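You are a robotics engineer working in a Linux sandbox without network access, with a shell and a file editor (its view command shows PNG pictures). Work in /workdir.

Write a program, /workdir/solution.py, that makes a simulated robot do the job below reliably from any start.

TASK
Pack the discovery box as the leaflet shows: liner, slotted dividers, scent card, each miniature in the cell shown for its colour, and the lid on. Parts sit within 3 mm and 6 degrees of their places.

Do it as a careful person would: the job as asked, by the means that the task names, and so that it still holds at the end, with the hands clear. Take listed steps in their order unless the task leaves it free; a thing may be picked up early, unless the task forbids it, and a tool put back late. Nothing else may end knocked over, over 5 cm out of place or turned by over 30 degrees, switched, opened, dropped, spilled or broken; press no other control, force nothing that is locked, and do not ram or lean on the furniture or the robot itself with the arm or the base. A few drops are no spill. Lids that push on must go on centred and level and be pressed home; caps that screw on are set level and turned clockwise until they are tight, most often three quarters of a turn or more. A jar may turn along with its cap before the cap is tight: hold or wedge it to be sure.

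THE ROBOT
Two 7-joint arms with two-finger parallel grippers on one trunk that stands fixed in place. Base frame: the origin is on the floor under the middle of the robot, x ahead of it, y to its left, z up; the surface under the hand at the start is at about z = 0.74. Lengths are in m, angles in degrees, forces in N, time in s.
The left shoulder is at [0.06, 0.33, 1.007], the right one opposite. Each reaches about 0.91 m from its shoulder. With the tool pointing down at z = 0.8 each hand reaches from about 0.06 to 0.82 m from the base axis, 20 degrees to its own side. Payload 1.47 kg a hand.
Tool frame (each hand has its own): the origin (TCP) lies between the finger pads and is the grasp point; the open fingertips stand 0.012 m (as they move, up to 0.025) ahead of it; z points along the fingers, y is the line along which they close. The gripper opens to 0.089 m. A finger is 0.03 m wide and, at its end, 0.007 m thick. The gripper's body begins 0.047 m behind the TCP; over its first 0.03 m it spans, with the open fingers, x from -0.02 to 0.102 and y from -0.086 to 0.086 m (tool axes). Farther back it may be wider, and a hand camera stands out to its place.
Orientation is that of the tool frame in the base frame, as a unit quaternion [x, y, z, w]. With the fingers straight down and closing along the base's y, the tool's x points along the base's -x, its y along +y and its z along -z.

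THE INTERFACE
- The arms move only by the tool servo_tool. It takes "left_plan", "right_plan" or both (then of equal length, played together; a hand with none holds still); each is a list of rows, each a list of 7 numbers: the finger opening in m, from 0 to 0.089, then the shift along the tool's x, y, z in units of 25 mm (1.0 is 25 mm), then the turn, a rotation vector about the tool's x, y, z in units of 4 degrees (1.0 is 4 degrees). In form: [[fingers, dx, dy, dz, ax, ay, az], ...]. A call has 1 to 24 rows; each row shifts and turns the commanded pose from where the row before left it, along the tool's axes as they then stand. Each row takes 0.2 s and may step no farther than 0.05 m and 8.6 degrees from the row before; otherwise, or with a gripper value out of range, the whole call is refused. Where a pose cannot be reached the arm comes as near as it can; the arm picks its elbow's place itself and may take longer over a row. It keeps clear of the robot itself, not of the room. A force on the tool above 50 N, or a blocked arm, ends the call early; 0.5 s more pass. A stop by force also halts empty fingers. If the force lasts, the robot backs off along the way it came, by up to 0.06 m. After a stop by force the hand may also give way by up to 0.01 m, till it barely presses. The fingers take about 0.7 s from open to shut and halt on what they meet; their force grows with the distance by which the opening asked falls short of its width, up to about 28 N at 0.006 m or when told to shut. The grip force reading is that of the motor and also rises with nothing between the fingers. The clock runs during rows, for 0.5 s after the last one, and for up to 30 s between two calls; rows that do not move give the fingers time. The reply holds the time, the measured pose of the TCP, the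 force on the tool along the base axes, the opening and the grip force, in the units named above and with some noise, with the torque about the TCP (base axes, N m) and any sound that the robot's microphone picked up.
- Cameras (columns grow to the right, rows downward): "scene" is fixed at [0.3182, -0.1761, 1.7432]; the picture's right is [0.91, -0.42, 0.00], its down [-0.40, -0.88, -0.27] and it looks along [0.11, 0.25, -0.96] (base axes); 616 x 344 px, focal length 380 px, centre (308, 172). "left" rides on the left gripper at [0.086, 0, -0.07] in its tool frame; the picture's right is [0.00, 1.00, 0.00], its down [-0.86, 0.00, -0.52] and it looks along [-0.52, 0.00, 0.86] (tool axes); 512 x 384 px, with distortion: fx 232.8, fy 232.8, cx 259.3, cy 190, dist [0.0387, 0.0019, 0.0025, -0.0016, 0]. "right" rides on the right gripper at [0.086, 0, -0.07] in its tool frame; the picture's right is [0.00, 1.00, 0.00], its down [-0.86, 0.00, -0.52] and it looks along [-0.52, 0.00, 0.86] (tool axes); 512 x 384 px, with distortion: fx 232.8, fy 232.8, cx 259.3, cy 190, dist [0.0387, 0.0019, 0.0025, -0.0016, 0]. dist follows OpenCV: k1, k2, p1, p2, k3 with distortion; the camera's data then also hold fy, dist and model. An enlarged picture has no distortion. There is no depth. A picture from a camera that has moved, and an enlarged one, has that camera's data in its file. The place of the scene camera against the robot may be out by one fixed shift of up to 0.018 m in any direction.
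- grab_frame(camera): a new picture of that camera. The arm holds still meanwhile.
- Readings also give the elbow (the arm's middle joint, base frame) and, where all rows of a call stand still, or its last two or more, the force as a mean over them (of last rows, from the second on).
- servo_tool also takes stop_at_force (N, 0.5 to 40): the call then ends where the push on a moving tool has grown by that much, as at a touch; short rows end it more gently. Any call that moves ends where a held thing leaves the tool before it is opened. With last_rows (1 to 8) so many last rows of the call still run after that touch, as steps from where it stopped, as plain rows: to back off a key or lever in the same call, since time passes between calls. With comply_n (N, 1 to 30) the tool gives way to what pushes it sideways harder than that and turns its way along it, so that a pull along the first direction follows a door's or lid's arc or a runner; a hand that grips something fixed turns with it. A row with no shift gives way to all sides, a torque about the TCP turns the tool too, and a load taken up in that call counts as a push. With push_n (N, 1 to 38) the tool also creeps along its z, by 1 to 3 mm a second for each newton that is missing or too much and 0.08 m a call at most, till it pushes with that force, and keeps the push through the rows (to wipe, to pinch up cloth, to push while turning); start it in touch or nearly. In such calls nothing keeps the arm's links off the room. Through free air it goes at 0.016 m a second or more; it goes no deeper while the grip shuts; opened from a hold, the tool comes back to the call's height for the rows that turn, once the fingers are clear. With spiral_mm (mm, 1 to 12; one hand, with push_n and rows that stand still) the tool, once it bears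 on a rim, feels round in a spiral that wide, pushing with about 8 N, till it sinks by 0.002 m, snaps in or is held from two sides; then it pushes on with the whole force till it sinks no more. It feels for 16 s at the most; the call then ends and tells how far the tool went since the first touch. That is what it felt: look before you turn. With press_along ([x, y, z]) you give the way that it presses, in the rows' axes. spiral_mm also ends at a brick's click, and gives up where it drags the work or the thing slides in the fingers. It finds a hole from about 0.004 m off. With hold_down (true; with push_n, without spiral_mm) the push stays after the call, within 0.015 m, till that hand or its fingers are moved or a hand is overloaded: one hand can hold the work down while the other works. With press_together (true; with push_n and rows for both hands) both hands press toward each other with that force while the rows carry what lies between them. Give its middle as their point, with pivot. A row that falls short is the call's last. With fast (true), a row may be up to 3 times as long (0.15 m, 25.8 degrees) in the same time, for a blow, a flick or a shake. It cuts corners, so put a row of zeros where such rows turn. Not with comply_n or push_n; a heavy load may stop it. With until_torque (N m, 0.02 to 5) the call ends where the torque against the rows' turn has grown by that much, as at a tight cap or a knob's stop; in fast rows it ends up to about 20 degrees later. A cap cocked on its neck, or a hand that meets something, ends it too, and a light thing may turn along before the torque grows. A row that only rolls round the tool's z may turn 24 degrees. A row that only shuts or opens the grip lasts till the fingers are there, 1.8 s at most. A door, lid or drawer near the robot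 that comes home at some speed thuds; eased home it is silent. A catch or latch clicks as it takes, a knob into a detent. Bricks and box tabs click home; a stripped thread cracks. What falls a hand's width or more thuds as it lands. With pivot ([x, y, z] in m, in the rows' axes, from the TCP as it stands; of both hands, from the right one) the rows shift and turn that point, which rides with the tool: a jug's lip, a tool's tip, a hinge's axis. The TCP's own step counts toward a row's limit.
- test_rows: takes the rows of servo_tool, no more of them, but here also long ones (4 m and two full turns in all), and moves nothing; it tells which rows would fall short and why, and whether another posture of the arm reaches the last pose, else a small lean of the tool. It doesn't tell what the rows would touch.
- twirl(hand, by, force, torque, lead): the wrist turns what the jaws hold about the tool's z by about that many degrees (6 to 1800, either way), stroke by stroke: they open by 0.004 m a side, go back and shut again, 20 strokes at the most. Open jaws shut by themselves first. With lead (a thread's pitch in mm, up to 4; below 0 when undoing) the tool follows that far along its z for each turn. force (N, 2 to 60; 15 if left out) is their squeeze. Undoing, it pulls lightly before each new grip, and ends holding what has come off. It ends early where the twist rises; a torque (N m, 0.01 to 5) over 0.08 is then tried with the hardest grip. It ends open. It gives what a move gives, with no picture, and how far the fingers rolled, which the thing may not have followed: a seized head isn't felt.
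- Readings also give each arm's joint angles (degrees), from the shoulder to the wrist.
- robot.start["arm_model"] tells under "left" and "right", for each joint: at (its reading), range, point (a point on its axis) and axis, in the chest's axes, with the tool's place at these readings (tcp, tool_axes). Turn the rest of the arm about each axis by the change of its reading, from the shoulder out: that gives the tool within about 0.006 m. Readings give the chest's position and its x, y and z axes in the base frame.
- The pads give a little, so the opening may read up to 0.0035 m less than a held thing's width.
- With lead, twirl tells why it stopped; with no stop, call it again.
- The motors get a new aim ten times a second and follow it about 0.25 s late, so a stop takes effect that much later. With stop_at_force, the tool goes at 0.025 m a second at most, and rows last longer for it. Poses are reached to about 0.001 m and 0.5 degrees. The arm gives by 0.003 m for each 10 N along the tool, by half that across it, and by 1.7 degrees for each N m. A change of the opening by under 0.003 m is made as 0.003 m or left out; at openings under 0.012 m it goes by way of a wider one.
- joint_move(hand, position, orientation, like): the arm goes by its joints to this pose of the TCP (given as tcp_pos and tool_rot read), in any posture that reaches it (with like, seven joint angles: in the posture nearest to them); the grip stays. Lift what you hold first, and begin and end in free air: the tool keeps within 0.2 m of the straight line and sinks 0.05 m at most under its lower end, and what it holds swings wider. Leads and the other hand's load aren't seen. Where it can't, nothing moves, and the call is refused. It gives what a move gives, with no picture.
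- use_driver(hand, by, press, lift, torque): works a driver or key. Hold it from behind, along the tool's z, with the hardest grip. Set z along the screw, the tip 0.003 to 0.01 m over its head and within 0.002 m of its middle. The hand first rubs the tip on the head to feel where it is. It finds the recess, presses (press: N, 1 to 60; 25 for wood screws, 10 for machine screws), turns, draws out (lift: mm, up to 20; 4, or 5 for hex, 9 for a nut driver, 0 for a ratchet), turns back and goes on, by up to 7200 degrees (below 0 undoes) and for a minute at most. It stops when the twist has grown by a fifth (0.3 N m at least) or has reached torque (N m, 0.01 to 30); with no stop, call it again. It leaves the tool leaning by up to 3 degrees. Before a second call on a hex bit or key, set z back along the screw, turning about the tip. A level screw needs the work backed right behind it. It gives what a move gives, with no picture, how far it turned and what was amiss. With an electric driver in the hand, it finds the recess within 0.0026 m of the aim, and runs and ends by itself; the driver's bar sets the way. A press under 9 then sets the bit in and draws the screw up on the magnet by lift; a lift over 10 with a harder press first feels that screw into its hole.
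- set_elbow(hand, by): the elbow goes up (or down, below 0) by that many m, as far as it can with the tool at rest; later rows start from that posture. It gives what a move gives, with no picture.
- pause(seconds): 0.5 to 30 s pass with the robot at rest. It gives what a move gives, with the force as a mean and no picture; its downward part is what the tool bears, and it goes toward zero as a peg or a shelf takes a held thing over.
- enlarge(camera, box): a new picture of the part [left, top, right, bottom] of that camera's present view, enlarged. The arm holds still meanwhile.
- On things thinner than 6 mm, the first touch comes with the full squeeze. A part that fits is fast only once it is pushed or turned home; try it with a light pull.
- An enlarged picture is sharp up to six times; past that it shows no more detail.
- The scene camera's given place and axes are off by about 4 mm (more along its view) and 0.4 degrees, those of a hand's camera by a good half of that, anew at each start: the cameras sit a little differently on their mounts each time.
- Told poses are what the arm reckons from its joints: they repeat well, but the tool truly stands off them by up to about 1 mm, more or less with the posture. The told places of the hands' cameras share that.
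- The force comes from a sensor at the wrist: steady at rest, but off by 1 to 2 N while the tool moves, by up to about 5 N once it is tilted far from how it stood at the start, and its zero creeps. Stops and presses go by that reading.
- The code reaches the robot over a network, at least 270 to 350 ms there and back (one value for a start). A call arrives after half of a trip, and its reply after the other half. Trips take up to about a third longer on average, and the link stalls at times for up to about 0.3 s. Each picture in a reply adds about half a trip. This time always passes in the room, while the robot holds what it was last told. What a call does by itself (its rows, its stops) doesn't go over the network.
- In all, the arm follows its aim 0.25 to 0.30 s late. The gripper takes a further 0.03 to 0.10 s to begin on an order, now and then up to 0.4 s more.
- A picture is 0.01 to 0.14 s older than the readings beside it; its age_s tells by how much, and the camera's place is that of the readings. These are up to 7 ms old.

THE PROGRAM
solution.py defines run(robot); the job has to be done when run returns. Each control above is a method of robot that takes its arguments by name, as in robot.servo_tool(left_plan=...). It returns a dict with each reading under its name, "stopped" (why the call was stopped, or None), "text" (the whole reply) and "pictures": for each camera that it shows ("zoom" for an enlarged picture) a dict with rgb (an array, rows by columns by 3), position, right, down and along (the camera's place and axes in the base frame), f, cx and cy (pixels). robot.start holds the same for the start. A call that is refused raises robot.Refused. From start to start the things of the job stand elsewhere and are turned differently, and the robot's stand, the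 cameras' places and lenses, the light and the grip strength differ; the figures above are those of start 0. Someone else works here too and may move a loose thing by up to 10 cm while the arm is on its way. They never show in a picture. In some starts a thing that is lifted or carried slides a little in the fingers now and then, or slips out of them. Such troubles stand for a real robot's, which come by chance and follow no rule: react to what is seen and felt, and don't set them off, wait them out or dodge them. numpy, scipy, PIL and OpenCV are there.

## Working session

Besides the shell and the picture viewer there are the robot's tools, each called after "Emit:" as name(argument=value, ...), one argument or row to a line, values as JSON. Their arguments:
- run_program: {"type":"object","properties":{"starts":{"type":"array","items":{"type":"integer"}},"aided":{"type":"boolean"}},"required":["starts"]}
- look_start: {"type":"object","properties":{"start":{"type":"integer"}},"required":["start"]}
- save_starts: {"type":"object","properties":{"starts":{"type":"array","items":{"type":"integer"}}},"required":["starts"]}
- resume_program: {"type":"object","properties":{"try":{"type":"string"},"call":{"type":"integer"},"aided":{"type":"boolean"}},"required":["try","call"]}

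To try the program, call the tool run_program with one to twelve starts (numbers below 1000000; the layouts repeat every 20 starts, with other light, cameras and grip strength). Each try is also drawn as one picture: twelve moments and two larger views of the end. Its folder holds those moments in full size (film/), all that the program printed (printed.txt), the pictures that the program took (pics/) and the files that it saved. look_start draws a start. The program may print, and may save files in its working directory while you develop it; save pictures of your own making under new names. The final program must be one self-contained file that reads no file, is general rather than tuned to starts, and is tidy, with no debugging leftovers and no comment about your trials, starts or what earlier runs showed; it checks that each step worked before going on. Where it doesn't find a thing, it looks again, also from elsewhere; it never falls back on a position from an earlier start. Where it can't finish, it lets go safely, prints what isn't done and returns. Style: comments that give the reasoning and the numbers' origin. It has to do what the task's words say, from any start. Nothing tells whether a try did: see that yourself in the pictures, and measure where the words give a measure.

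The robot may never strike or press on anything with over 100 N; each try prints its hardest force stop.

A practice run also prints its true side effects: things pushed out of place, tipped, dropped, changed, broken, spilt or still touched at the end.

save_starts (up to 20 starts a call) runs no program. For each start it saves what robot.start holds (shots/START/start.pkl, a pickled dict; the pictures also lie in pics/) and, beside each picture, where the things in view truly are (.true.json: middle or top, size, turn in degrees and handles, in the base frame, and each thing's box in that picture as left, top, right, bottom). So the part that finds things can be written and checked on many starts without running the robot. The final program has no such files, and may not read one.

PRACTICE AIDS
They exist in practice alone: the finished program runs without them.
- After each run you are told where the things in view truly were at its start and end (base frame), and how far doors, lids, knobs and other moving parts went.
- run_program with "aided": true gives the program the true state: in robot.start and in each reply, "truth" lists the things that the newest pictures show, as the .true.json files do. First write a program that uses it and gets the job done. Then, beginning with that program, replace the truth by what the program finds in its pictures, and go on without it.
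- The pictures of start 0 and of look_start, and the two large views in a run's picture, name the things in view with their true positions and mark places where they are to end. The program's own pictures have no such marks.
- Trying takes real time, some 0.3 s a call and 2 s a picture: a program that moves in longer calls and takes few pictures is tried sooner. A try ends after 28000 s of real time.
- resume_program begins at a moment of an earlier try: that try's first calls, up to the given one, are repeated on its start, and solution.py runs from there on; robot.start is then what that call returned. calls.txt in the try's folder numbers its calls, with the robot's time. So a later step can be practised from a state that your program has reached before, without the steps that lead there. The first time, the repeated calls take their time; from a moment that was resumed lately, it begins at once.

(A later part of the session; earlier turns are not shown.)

View /workdir/v/a.png

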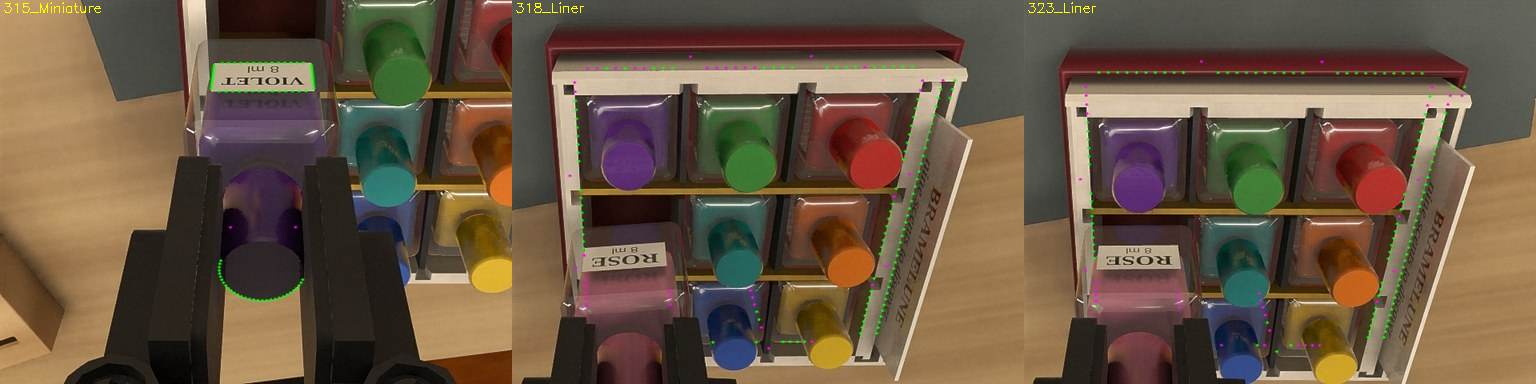

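```bash
cd /workdir && cp -r src old/src_045 && wc -l src/*.py && cat src/e_job.py | sed -n 1,520p
```

```text
   125 src/a_geom.py
   482 src/b_shapes.py
   516 src/c_vision.py
   245 src/d_arm.py
   113 src/dev_hooks.py
  1078 src/e_job.py
  2559 total
# ---------------------------------------------------------------- the bench: what is where

def cheapest(options):
    """Of tuples that begin with a cost, the one with the lowest."""
    return min(options, key=lambda option: option[0], default=(np.inf,))


def insist(step, *arguments):
    """Try a step up to three times."""
    for _ in range(2):
        try:
            return step(*arguments)
        except Lost:
            raise
        except Trouble as trouble:
            print(f"Trouble: {trouble}.")
    return step(*arguments)


class Bench:
    """The things on the table, and moving the arms among them."""

    def __init__(self, robot):
        self.arms = self.left, self.right = Arm(robot, "left"), Arm(robot, "right")
        self.leaflet, self.lid = Thing("leaflet", Leaflet()), Thing("lid", Lid())
        self.box, self.liner = Thing("box", Box()), Thing("liner", Liner())
        self.plates = []
        self.rack = Thing("rack", Rack(self.plates))
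        self.plates += [Thing(name, shape, upright(0, y, z), self.rack) for name, shape, y, z in (
            ("first black divider", BLACK_DIVIDER, -60, 12),
            ("second black divider", BLACK_DIVIDER, -30, 12),
            ("first yellow divider", YELLOW_DIVIDER, 0, 12),
            ("second yellow divider", YELLOW_DIVIDER, 30, 12), ("scent card", CARD, 60, 4))]
        self.card = self.plates[-1]
        self.slots = {plate: plate.local for plate in self.plates}
        self.miniatures = {c: Thing(c + " miniature", Miniature(c)) for c in SCENTS}
        # In this order they are spotted: what is found first rules out its place for the rest.
        self.things = [self.leaflet, self.lid, self.box, self.rack, self.liner,
                       *self.miniatures.values(), *self.plates]
        self.base = self.box  # what the next part is set into or onto
        self.table = self.bare = None

    def around(self, thing):
        """The other things whose places are known and that no hand holds."""
        return [other for other in self.things
                if other is not thing and other.known and other.carrier not in self.arms]

    def on_table(self, points):
        return (self.table.inset(points) > 8) & (self.leaflet.inset(points) < 0)

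    def strain(self, arm, T):
        """How awkward a tool pose is: about 0.1 if easy, infinite if it cannot be done."""
        lean = 180 - tilt_of(T)
        slack = min(arm.slack(T), arm.slack(raised(T, max(CARRY - T[2, 3], 0))))
        if slack < 6 or lean > 100 or abs(arm.roll(T)) > 150 or (room := self.leaflet_room(T)) < 4:
            return np.inf
        # What stands beyond our table is unknown, so a low hand should not hang over its edge.
        hand = apply(T, hand_points(OPEN))
        overhang = -self.table.inset(hand[hand[:, 2] < TABLE + 140]).min(initial=0)
        across = max(-arm.mirror * T[1, 3], 0)
        mishaps = sum(is_near(T, old, 25, 20) for old in arm.mishaps)
        return ((arm.roll(T) / 130) ** 4 + 8 / slack + overhang / 30 + across / 300
                + max(18 - room, 0) / 2 + 6 * mishaps)

    def effort(self, arm, thing, T, grip):
        """The strain of gripping a thing at T, and more the nearer the hand comes to all else."""
        tool = T @ grip
        hand = apply(tool, hand_points(thing.shape.span(grip) + 8))
        if 180 - tilt_of(tool) > 62 or hand[:, 2].min() < TABLE + 2:
            return np.inf
        cost = self.strain(arm, tool)
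        if cost < np.inf and thing.carrier is not self.rack:
            room = min(other.distance(hand) for other in self.around(thing))
            cost += np.interp(room, (-10, 0, 3, 10), (40, 6, 1, 0))
        return cost

    def leaflet_room(self, T):
        """How far the hand stays from the leaflet's board and what props it up."""
        x, y, z = apply(inverse(self.leaflet.pose @ Leaflet.board) @ T, hand_points(OPEN)).T
        return np.maximum.reduce([abs(x) - 210, -y, z - 300]).min()

    def go(self, arm, goal, opening=None):
        """Take an arm somewhere over the table, with the other one out of its way. An arm that
        has wound itself up to a joint's limit gets there from its rest posture."""
        for other in self.arms:
            if other is not arm or (arm.twist > 150 and not arm.load):
                self.park(other)
        try:
            self.travel(arm, goal, opening)
        except Short:
            self.park(arm, force=True)
            arm.mishaps.append(goal)
            self.travel(arm, goal, opening)
            arm.mishaps.pop()

    def travel(self, arm, goal, opening=None):
        """Rise to carrying height, cross over and come down; if the leaflet is in the way, cross
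        by way of a point nearer to the robot."""
        up, over = (raised(T, max(CARRY - T[2, 3], 0)) for T in (arm.aim, goal))
        route = [up, over, goal]
        if self.table and min(map(self.leaflet_room, arm.path(up, over, arm.joints[6], 30)[0])) < 15:
            nearer = up.copy()
            nearer[:3, 3] = (self.leaflet.pose[0, 3] - 200, (up[1, 3] + over[1, 3]) / 2, CARRY + 40)
            route.insert(1, nearer)
        arm.move(*route, opening=opening)

    def park(self, arm, force=False):
        if difference(arm.aim, arm.rest)[0] > 10:
            try:
                self.travel(arm, arm.rest)
            except Short:
                if arm.pose[2, 3] < CARRY - 10:  # too low for a move by the joints
                    raise
                force = True
            force = force or arm.twist > 90
        if force:
            arm.untwist()


class Lookout(Bench):
    """Finding things with the hands' cameras."""

    def picture(self, arm, points=None):
        view = arm.picture(points)
        view.solids += arm.load.solids() if arm.load else []
        return view

    def overview(self, shift=0.0):
        """Views that cover the whole table, taken with the free hands."""
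        views = []
        for arm in self.arms:
            if not arm.load:
                m = arm.mirror
                for x, y, lean in ((380, 270, 20), (630, 250, 30), (460 + 40 * m, 0, 30 + 5 * m)):
                    self.go(arm, tool_down((x - shift, y * m, TABLE + 330), 180, lean), OPEN)
                    views.append(arm.picture())
        return views

    def survey(self, shift=0.0):
        """Spot all that stands on the table before the work begins."""
        chart = TableMap(self.overview(shift), *WORKPLACE)
        self.table = Thing("table", *chart.slab("wood", True, 42, 0))
        loose = [thing for thing in self.things if thing.carrier is None]
        for i, thing in enumerate(loose):
            self.spot(thing, chart, loose[:i], thing.shape.turns)
        # What is not wood, mat or the place of a part is someone else's thing: keep 45 from it.
        mat = ndimage.binary_opening(chart.layer("mat", 0) > 0.7, np.ones((21, 21)))
        mat = ndimage.binary_dilation(mat, iterations=25)
        ours = chart.layer("wood", 0) + chart.layer("mat", 0) * mat > 0.6
        for thing in self.around(self.leaflet):
            ours |= thing.inset(chart.points) > -30
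        ours = ndimage.binary_closing(ours, iterations=2)
        self.bare = chart.points[ndimage.distance_transform_edt(ours) * chart.cell > 45][::23]
        return [thing.name for thing in loose if not thing.known]

    def spot(self, thing, chart, others, turns):
        """Update a thing's pose from its colour pattern, away from the others' places."""
        allowed = self.table.inset(chart.points) > (60 if thing is self.leaflet else 5)
        for other in others:
            if other is not thing and other.known and other.carrier is None:
                allowed &= other.inset(chart.points) < -8
        T, score = chart.spot(thing.shape, allowed, turns)
        if score < 0.3:
            return False
        thing.pose = raised(T, 1 + (Box.floor if self.box.carrier is thing else 0))
        return True

    def spot_near(self, thing, view, radius, turns):
        middle, reach = thing.pose[:2, 3], radius + np.abs(thing.shape.extent[:, 0]).max() + 40
        before = thing.pose
        if self.spot(thing, TableMap([view], middle - reach, middle + reach), self.things[:5], turns) \
                and np.linalg.norm(thing.pose[:2, 3] - middle) < radius:
            return True
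        thing.pose = before
        return False

    def viewpoints(self, point, arm, distance, leans=(0, 55)):
        """Tool poses for looking at a point, as (strain, pose). Upright or leaning by 55, the
        camera looks down at 27 degrees off the vertical."""
        found = []
        for yaw, lean in itertools.product(range(0, 360, 30), leans):
            T = arm.looking_at(point, distance + 0.8 * lean, yaw, lean)
            found.append((self.strain(arm, T) + lean / 100, T))
        return [option for option in found if option[0] < np.inf]

    def look_round(self, point, distance, radius, count):
        """Views of a point from several sides, by the free hand that gets round it best."""
        def ease(arm):
            return sum(1 / (1 + cost) for cost, _ in self.viewpoints(point, arm, distance))
        arm = max((arm for arm in self.arms if not arm.load), key=ease)
        views, options = [], self.viewpoints(point, arm, distance)

        def likeness_of_ray(T):
            return max((unit(apply(T, arm.mount[:3, 3]) - point) @ unit(view.eye - point)
                        for view in views), default=0)
        while options and len(views) < count:
            _, index = cheapest((cost + 12 * likeness_of_ray(T) + difference(T, arm.aim)[1] / 300, i)
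                                for i, (cost, T) in enumerate(options))
            with contextlib.suppress(Short):  # another side will do
                self.go(arm, options.pop(index)[1], OPEN)
                views.append(arm.picture(point + corners_of(np.zeros((2, 3)), radius)))
        return views

    def measure(self, thing, arm):
        """Fit a thing from where the hand is. Returns the view, or None if it isn't there."""
        shape, before = thing.shape, thing.pose
        view = self.picture(arm, thing.corners(25))
        turns = shape.turns if shape.symmetry == 4 else yaw_of(before) + np.arange(-8, 9, 2)
        self.spot_near(thing, view, 25, turns)  # glare may hide its colour; then start from before
        best = fit_turned([view], shape, [thing.pose @ upright(yaw=turn) for turn in shape.guesses],
                          shape.spread)
        thing.pose = best.pose if best.merit > 0.6 else before
        return view if best.merit > 0.6 else None

    def look_at(self, thing, arms, distance, tried=()):
        """Take the first arm that can to an easy, untried viewpoint. Returns the arm, or None."""
        cost, *choice = cheapest(
            (cost + rank + sum(difference(T, old)[1] < 45 for old in tried), arm, T)
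            for rank, arm in enumerate(arms) if not arm.load
            for cost, T in self.viewpoints(thing.middle, arm, distance))
        if cost == np.inf:
            return None
        self.go(*choice, OPEN)
        return choice[0]

    def locate(self, thing, arms):
        """Measure a large thing from close by. If it is not where it was, look round there from
        higher up, and then over the whole table. Returns the close view."""
        tried = []
        for attempt in range(5):
            arm = self.look_at(thing, arms, 250, tried)
            if arm:
                tried.append(arm.aim)
                view = self.measure(thing, arm)
                if view:
                    return view
                print(f"The {thing.name} is not where it was; looking for it.")
                self.look_at(thing, [arm], 380)
                if attempt != 2 and self.spot_near(thing, self.picture(arm), 150, thing.shape.turns):
                    continue
            chart = TableMap(self.overview(20 * attempt), *WORKPLACE)
            self.spot(thing, chart, self.things[:5], thing.shape.turns)
        raise Lost(f"the {thing.name} was not found")

    def locate_in_rack(self, plate, arms):
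        """A plate has 3 of play along its slot and leans a little, so it gets a fit of its own."""
        plate.local = self.slots[plate]
        view = self.locate(self.rack, arms)
        view.solids += [(self.rack.pose, Rack.extent)]
        view.solids += [solid for other in self.plates if other is not plate
                        and other.carrier is self.rack for solid in other.solids()]
        result = fit([view], plate.shape, plate.pose, (1.5, 0.5, 0.2, 1.5, 0.2, 0.7),
                     plate.pose @ upright(z=12))
        if result.matched < 0.6:
            plate.ride_on(None)
            raise Trouble(f"the {plate.name} is not in its slot")
        plate.pose = result.pose

    def locate_fallen(self, thing, seat):
        """Seek a plate, the liner or the lid in any attitude: where it fell, then round there,
        then all over the table. A clear fit ends the search; else the best one counts."""
        shape, fell, best = thing.shape, thing.middle, Fit(None)
        seeds = [self.base.pose @ seat @ upright(yaw=turn) for turn in (0, 180)]
        if thing in self.slots:
            seeds.append(self.rack.pose @ self.slots[thing])
        if lies_flat(thing):
            seeds.append(thing.pose)
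        for attempt in range(3):
            points = [fell]
            if attempt:
                views = self.look_round(fell, 320, 300, 3) if attempt == 1 else self.overview()
                region = (fell, 220, 4) if attempt == 1 else (self.table.middle, 550, 6)
                found = ColourSpace(views, *region, self.around(thing), self.on_table).search(shape, 60)
                points = [apply(T, shape.extent.mean(0)) for T in found[:3]]
            for point in points:
                best = max(best, self.examine_fallen(thing, point, seeds), key=lambda result: result.merit)
                if best.merit > 0.74 - 0.05 * attempt:
                    thing.pose = best.pose
                    return
        raise Lost(f"the {thing.name} was not found")

    def examine_fallen(self, thing, point, seeds):
        """Look at a place from three sides and fit the thing there. If it lies off the middle of
        the views, look again."""
        shape = thing.shape
        for _ in range(2):
            views = self.look_round(point, 220, 90, 3)
            if len(views) < 3:
                return Fit(None)
            result = fit_loose(ColourSpace(views, point, 110, 2.5, self.around(thing), self.on_table),
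                               shape, seeds)
            before, point = point, apply(result.pose, shape.extent.mean(0))
            if result.merit < 0.6 or np.linalg.norm((point - before)[:2]) < 40:
                break
        if thing in self.plates and (slots_show(views, shape, result.pose) if shape.slotted
                                     else heading_shows(views, result.pose)) < 0:
            result.pose = result.pose @ shape.upside_down
        return result

    def locate_miniature(self, thing, arms):
        """One view is enough for a miniature that still stands where it stood. Any other is
        sought by its colour, first nearby and then all over the table, in any attitude."""
        if thing.settled:
            arm = self.look_at(thing, arms, 200)
            if arm and self.measure(thing, arm):
                return
            print(f"The {thing.name} is not as it was; looking for it.")
        middle, examined, best = thing.middle, [], Fit(None)
        for attempt in range(3):
            if attempt == 0:
                views, region = self.look_round(middle, 320, 300, 3), (middle[:2] - 190, middle[:2] + 190)
            else:
                views, region = self.overview(40 * attempt - 40), WORKPLACE
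            enough = 0.56 - 0.08 * attempt  # a label in the shade looks like wood and matches less
            for point in self.blobs(thing, views, region)[:3]:
                if best.merit < enough and sum(np.linalg.norm(point - old) < 20 for old in examined) < 2:
                    examined.append(point)
                    best = max(best, self.examine(thing, point), key=lambda result: result.merit)
            if best.merit >= enough:
                thing.pose = best.pose
                thing.settled = tilt_of(thing.pose) < 5 and self.box.inset(thing.middle) < 0
                return
        raise Lost(f"the {thing.name} was not found")

    def blobs(self, thing, views, region):
        """Where a miniature may be by its colour, the likeliest places first. Other parts and
        the leaflet's drawings have such colours too."""
        axes = [np.arange(low, high, 3.0)
                for low, high in zip((*region[0], TABLE), (*region[1], TABLE + 95))]
        points = np.stack(np.meshgrid(*axes, indexing="ij"), -1)
        score = colour_blobs(views, thing.shape.colour, points) if views else 0 * points[..., 0]
        peaks = (score == ndimage.maximum_filter(score, 15)) & (score > 0.03)
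        merit = score[peaks] * np.exp(-np.linalg.norm(points[peaks] - thing.middle, axis=1) / 300)
        return [point for point in points[peaks][np.argsort(-merit)]
                if self.table.inset(point) > 0 and self.leaflet.inset(point) < 10
                and all(other.distance(point, other.shape.solids) > 8 for other in self.around(thing))]

    def examine(self, thing, point):
        """Look at a place from three sides and fit the miniature there, if it is there. In a
        cell too little of it shows for a fit, but the cell tells its pose."""
        views, colour = self.look_round(point, 210, 55, 3), thing.shape.colour
        if len(views) < 3:
            return Fit(None)
        for cell in CELLS if self.base is self.liner else ():
            if cap_shows(views, colour, self.liner.pose @ upright(*cell)) > 0.7:
                return Fit(self.liner.pose @ upright(*cell), 1, 100)
        result = fit_fallen(views, thing.shape, point)
        return result if cap_shows(views, colour, result.pose) > 0.5 else Fit(None)

    def calibrate(self, arm):
        """A hand's camera sits up to 6 mm off its told place. Views of one thing from several
        sides, upright and leaning, only agree once that is allowed for."""
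        def ease(thing):  # the box's rounded, glossy rim is the hardest to measure
            return (sum(cost < 1 for cost, _ in self.viewpoints(thing.middle, arm, 250))
                    - 8 * (thing is self.box))
        for thing in sorted((self.liner, self.lid, self.box), key=ease, reverse=True):
            views, used = [self.locate(thing, [arm])], [arm.aim]
            for lean in (0, 0, 55, 55):
                cost, *view = cheapest((60 * cost - min(difference(T, old)[1] for old in used), T)
                                       for cost, T in self.viewpoints(thing.middle, arm, 250, [lean]))
                if cost < 30:
                    self.go(arm, *view)
                    used += view
                    views.append(self.picture(arm, thing.corners(12)))
            result = fit_mount(views, thing.shape, thing.pose)
            if result:
                arm.mount_error, thing.pose = result
                return
        raise Trouble(f"the {arm.side} camera could not be calibrated")

    def read_leaflet(self):
        """The colours of the nine cells, row by row from the card, out of the drawing "from above"."""
        plan = self.leaflet.pose @ Leaflet.plan
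        for yaw, lean in ((0, 75), (15, 68), (-15, 68), (0, 55)):
            _, arm, T = cheapest((self.strain(arm, T), arm, T) for arm in self.arms
                                 for T in [arm.looking_at(plan[:3, 3], 300, yaw_of(plan) - 90 + yaw, lean)])
            self.go(arm, T)
            colours = colours_drawn(arm.picture(plan[:3, 3] + corners_of(np.zeros((2, 3)), 45)), plan)
            if colours:
                return colours
        raise Trouble("the leaflet could not be read")

    def view_of_load(self, arm):
        """A picture of as much of the load as the fingers leave to be seen."""
        corners = apply(arm.load.local, corners_of(arm.load.shape.extent, 6))
        return arm.picture(apply(arm.pose, [*corners[corners[:, 0] > -30], (0, 0, 10)]))

    def measure_held(self, arm, view, doubtful):
        """Fit the load, which may have slid or turned between the pads. Where it does not stand
        out from what lies behind it, a second picture with another background settles it."""
        thing, tool, view.solids = arm.load, arm.pose, arm.solids()
        guess, pads = thing.pose, tool @ pose((0, 0, finger_tip(arm.gap) - 6))
        spread = np.array([1.2, 0.6, 1.2, 0.3, 1.2, 2.5 if thing.shape.symmetry == 4 else 0.4])
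        best = fit([view], thing.shape, guess, spread, pads)
        if best.matched < 0.88 or doubtful:
            arm.move(min((upright(x, y, 10) @ arm.aim for x in (-85, 85) for y in (-85, 85)),
                         key=lambda T: self.strain(arm, T)))
            second = self.view_of_load(arm)
            second.pose, second.solids = view.pose, view.solids  # the load rides with the camera
            best, wider = (fit([view, second], thing.shape, guess, spread * scale, pads)
                           for scale in (1, (3, 1, 3, 1, 4, 2)))
            best = wider if wider.matched > best.matched + 0.1 else best
        if best.matched > 0.55:
            thing.local = inverse(tool) @ best.pose
        if best.matched <= 0.55 or not thing.shape.suits(inverse(thing.local)):
            raise Trouble(f"the {thing.name} does not sit in the fingers as it should")

    def measure_base(self, arm):
        """Fit the box or liner from where the hand is. Returns the view, or None if it has gone."""
        view = self.picture(arm, self.base.corners(6))
        view.solids += [solid for thing in self.things if thing.carrier is self.base
                        for solid in thing.solids()]
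        result = fit([view], self.base.shape, self.base.pose, (1.5, 1.5, 0.7, 0.5, 0.5, 0.8))
        if result.matched > 0.6:
            self.base.pose = result.pose
            return view
        return None


def leaves_top_free(plate, grip):
    """Whether the other hand can get at the upper edge of a plate that is held by this grip."""
    return any(hands_fit(grip, plate.span(grip) + 8, other, 16) for other in plate.top_grips())


class Planner(Lookout):
    """Choosing the arm, the grip and the way round in which a part goes into its seat."""

    def best_seat(self, arm, shape, grip, seat):
        """The easiest of a seat's equal turns for a grip, as (strain, turned seat)."""
        options = []
        for k in range(shape.symmetry):
            turned = seat @ upright(yaw=360 * k / shape.symmetry)
            cost = self.strain(arm, self.base.pose @ turned @ grip)
            if isinstance(shape, Miniature):
                # Next to the card there is room only for fingers that close along it.
                across = abs((turned @ grip)[1, 1])
                cost += np.inf if seat[1, 3] > 30 and across > 0.3 else across * (1 - across) * 4
            options.append((cost, turned))
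        return cheapest(options)

    def direct_plans(self, thing, T, seat):
        """All ways to take a thing from T to a seat in one go, as (cost, arm, grip)."""
        for arm, lean in itertools.product(self.arms, thing.shape.leans):
            for grip in thing.shape.grips(lean) if lean <= thing.shape.seating_lean else ():
                cost = self.effort(arm, thing, T, grip)
                if cost < np.inf:
                    yield cost + self.best_seat(arm, thing.shape, grip, seat)[0] + (lean / 10) ** 2, arm, grip

    def free_spots(self, thing, count):
        """Places of bare wood with room for a thing and the fingers; those first that both arms
        reach well."""
        room = np.linalg.norm(np.ptp(thing.shape.extent, axis=0)) / 2 + 22
        spots = self.bare[self.table.inset(self.bare) > room]
        for other in self.around(thing):
            spots = spots[other.inset(spots) < -room]
        chosen = []
        for spot in spots[np.argsort(np.linalg.norm(spots - (450, 0, TABLE), axis=1))]:
            if len(chosen) < count and all(np.linalg.norm(spot - other) > 60 for other in chosen):
                chosen.append(spot)
        return chosen

    def relay_plans(self, thing, grips, attitudes, onward):
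        """Ways to set a thing down on a free spot for a new grip, as (cost, arm, grip, place).
        onward(place) is what the rest will cost from there."""
        picks = sorted(((self.effort(arm, thing, thing.pose, grip) + extra, arm, grip)
                        for arm in self.arms for extra, grip in grips), key=lambda pick: pick[0])
        for spot, heading in itertools.product(self.free_spots(thing, 10), range(0, 360, 45)):
            for equals in attitudes:
                places = [upright(*spot, heading) @ attitude for attitude in equals]
                cost, *plan = cheapest((cost + self.effort(arm, thing, place, grip), arm, grip, place)
                                       for cost, arm, grip in picks[:24] if cost < np.inf
                                       for place in places)
                if cost < np.inf:
                    yield cost + onward(places[0]), *plan

    def meetings(self, giver, taker, seat):
        """Ways for the taker to get the giver's plate, as (cost, giver's pose, taker's pose). The
        hands meet in front of the robot, each pointing away from its own side. A hand that does
        not reach the seat only holds the plate for the other one to take it anew."""
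        shape, held = giver.load.shape, inverse(giver.load.local)
        grips = ([grip for grip in shape.top_grips() if self.best_seat(taker, shape, grip, seat)[0] < np.inf]
                 or [grip for grip in shape.fallen_grips()
                     if shape.span(grip) == shape.width and leaves_top_free(shape, grip)])
        for grip in grips:
            if not hands_fit(held, shape.span(held) + 8, grip, 16):
                continue
            apart = unit(grip[:3, 2] - held[:3, 2])
            aligned = np.eye(4)
            aligned[:3, :3] = Rotation.align_vectors([giver.mirror * Y], [apart])[0].as_matrix()
            for yaw, pitch in itertools.product(range(-60, 61, 30), range(0, 360, 20)):
                T = (upright(450, 0, TABLE + 210, yaw) @ pose(turn=(0, pitch, 0)) @ aligned
                     @ pose(-shape.extent.mean(0)))
                hands = (giver, T @ held), (taker, T @ grip)
                yield (sum(self.strain(arm, tool) + (1 + tool[2, 2]) ** 2 for arm, tool in hands)
                       + abs(grip[0, 3]) / 20 + abs(yaw) / 100, T @ held, T @ grip)

    def plan(self, thing, seat):
        """Which arm takes a thing by which grip, and the place on the table where it has to be
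        set down for a new grip (None if it can go straight to its seat)."""
        shape = thing.shape
        if thing in self.plates and thing.carrier is None:
            # A grip that does not do for the seat costs a hand-over.
            plans = [(self.effort(arm, thing, thing.pose, grip)
                      + (self.best_seat(arm, shape, grip, seat)[0] if shape.suits(grip) else 3),
                      arm, grip, None)
                     for grip in shape.fallen_grips() if shape.suits(grip) or leaves_top_free(shape, grip)
                     for arm in self.arms]
        elif isinstance(shape, Miniature) and tilt_of(thing.pose) > 12:
            # It is stood up at once if a grip allows that, else first laid down a better way round.
            def onward(place):
                return 0 if tilt_of(place) < 1 else 4 + min(
                    self.effort(arm, thing, place, grip) for arm in self.arms
                    for grip in shape.fallen_grips() if grip[2, 2] < -0.5)
            plans = list(self.relay_plans(
                thing, [(0, grip) for grip in shape.fallen_grips()],
                [[np.eye(4)], [shape.lying @ upright(yaw=90 * k) for k in range(4)]], onward))
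        else:
            plans = [(*plan, None) for plan in self.direct_plans(thing, thing.pose, seat)]
            if cheapest(plans)[0] > 2.5 and not isinstance(shape, Plate):
                @cache
```

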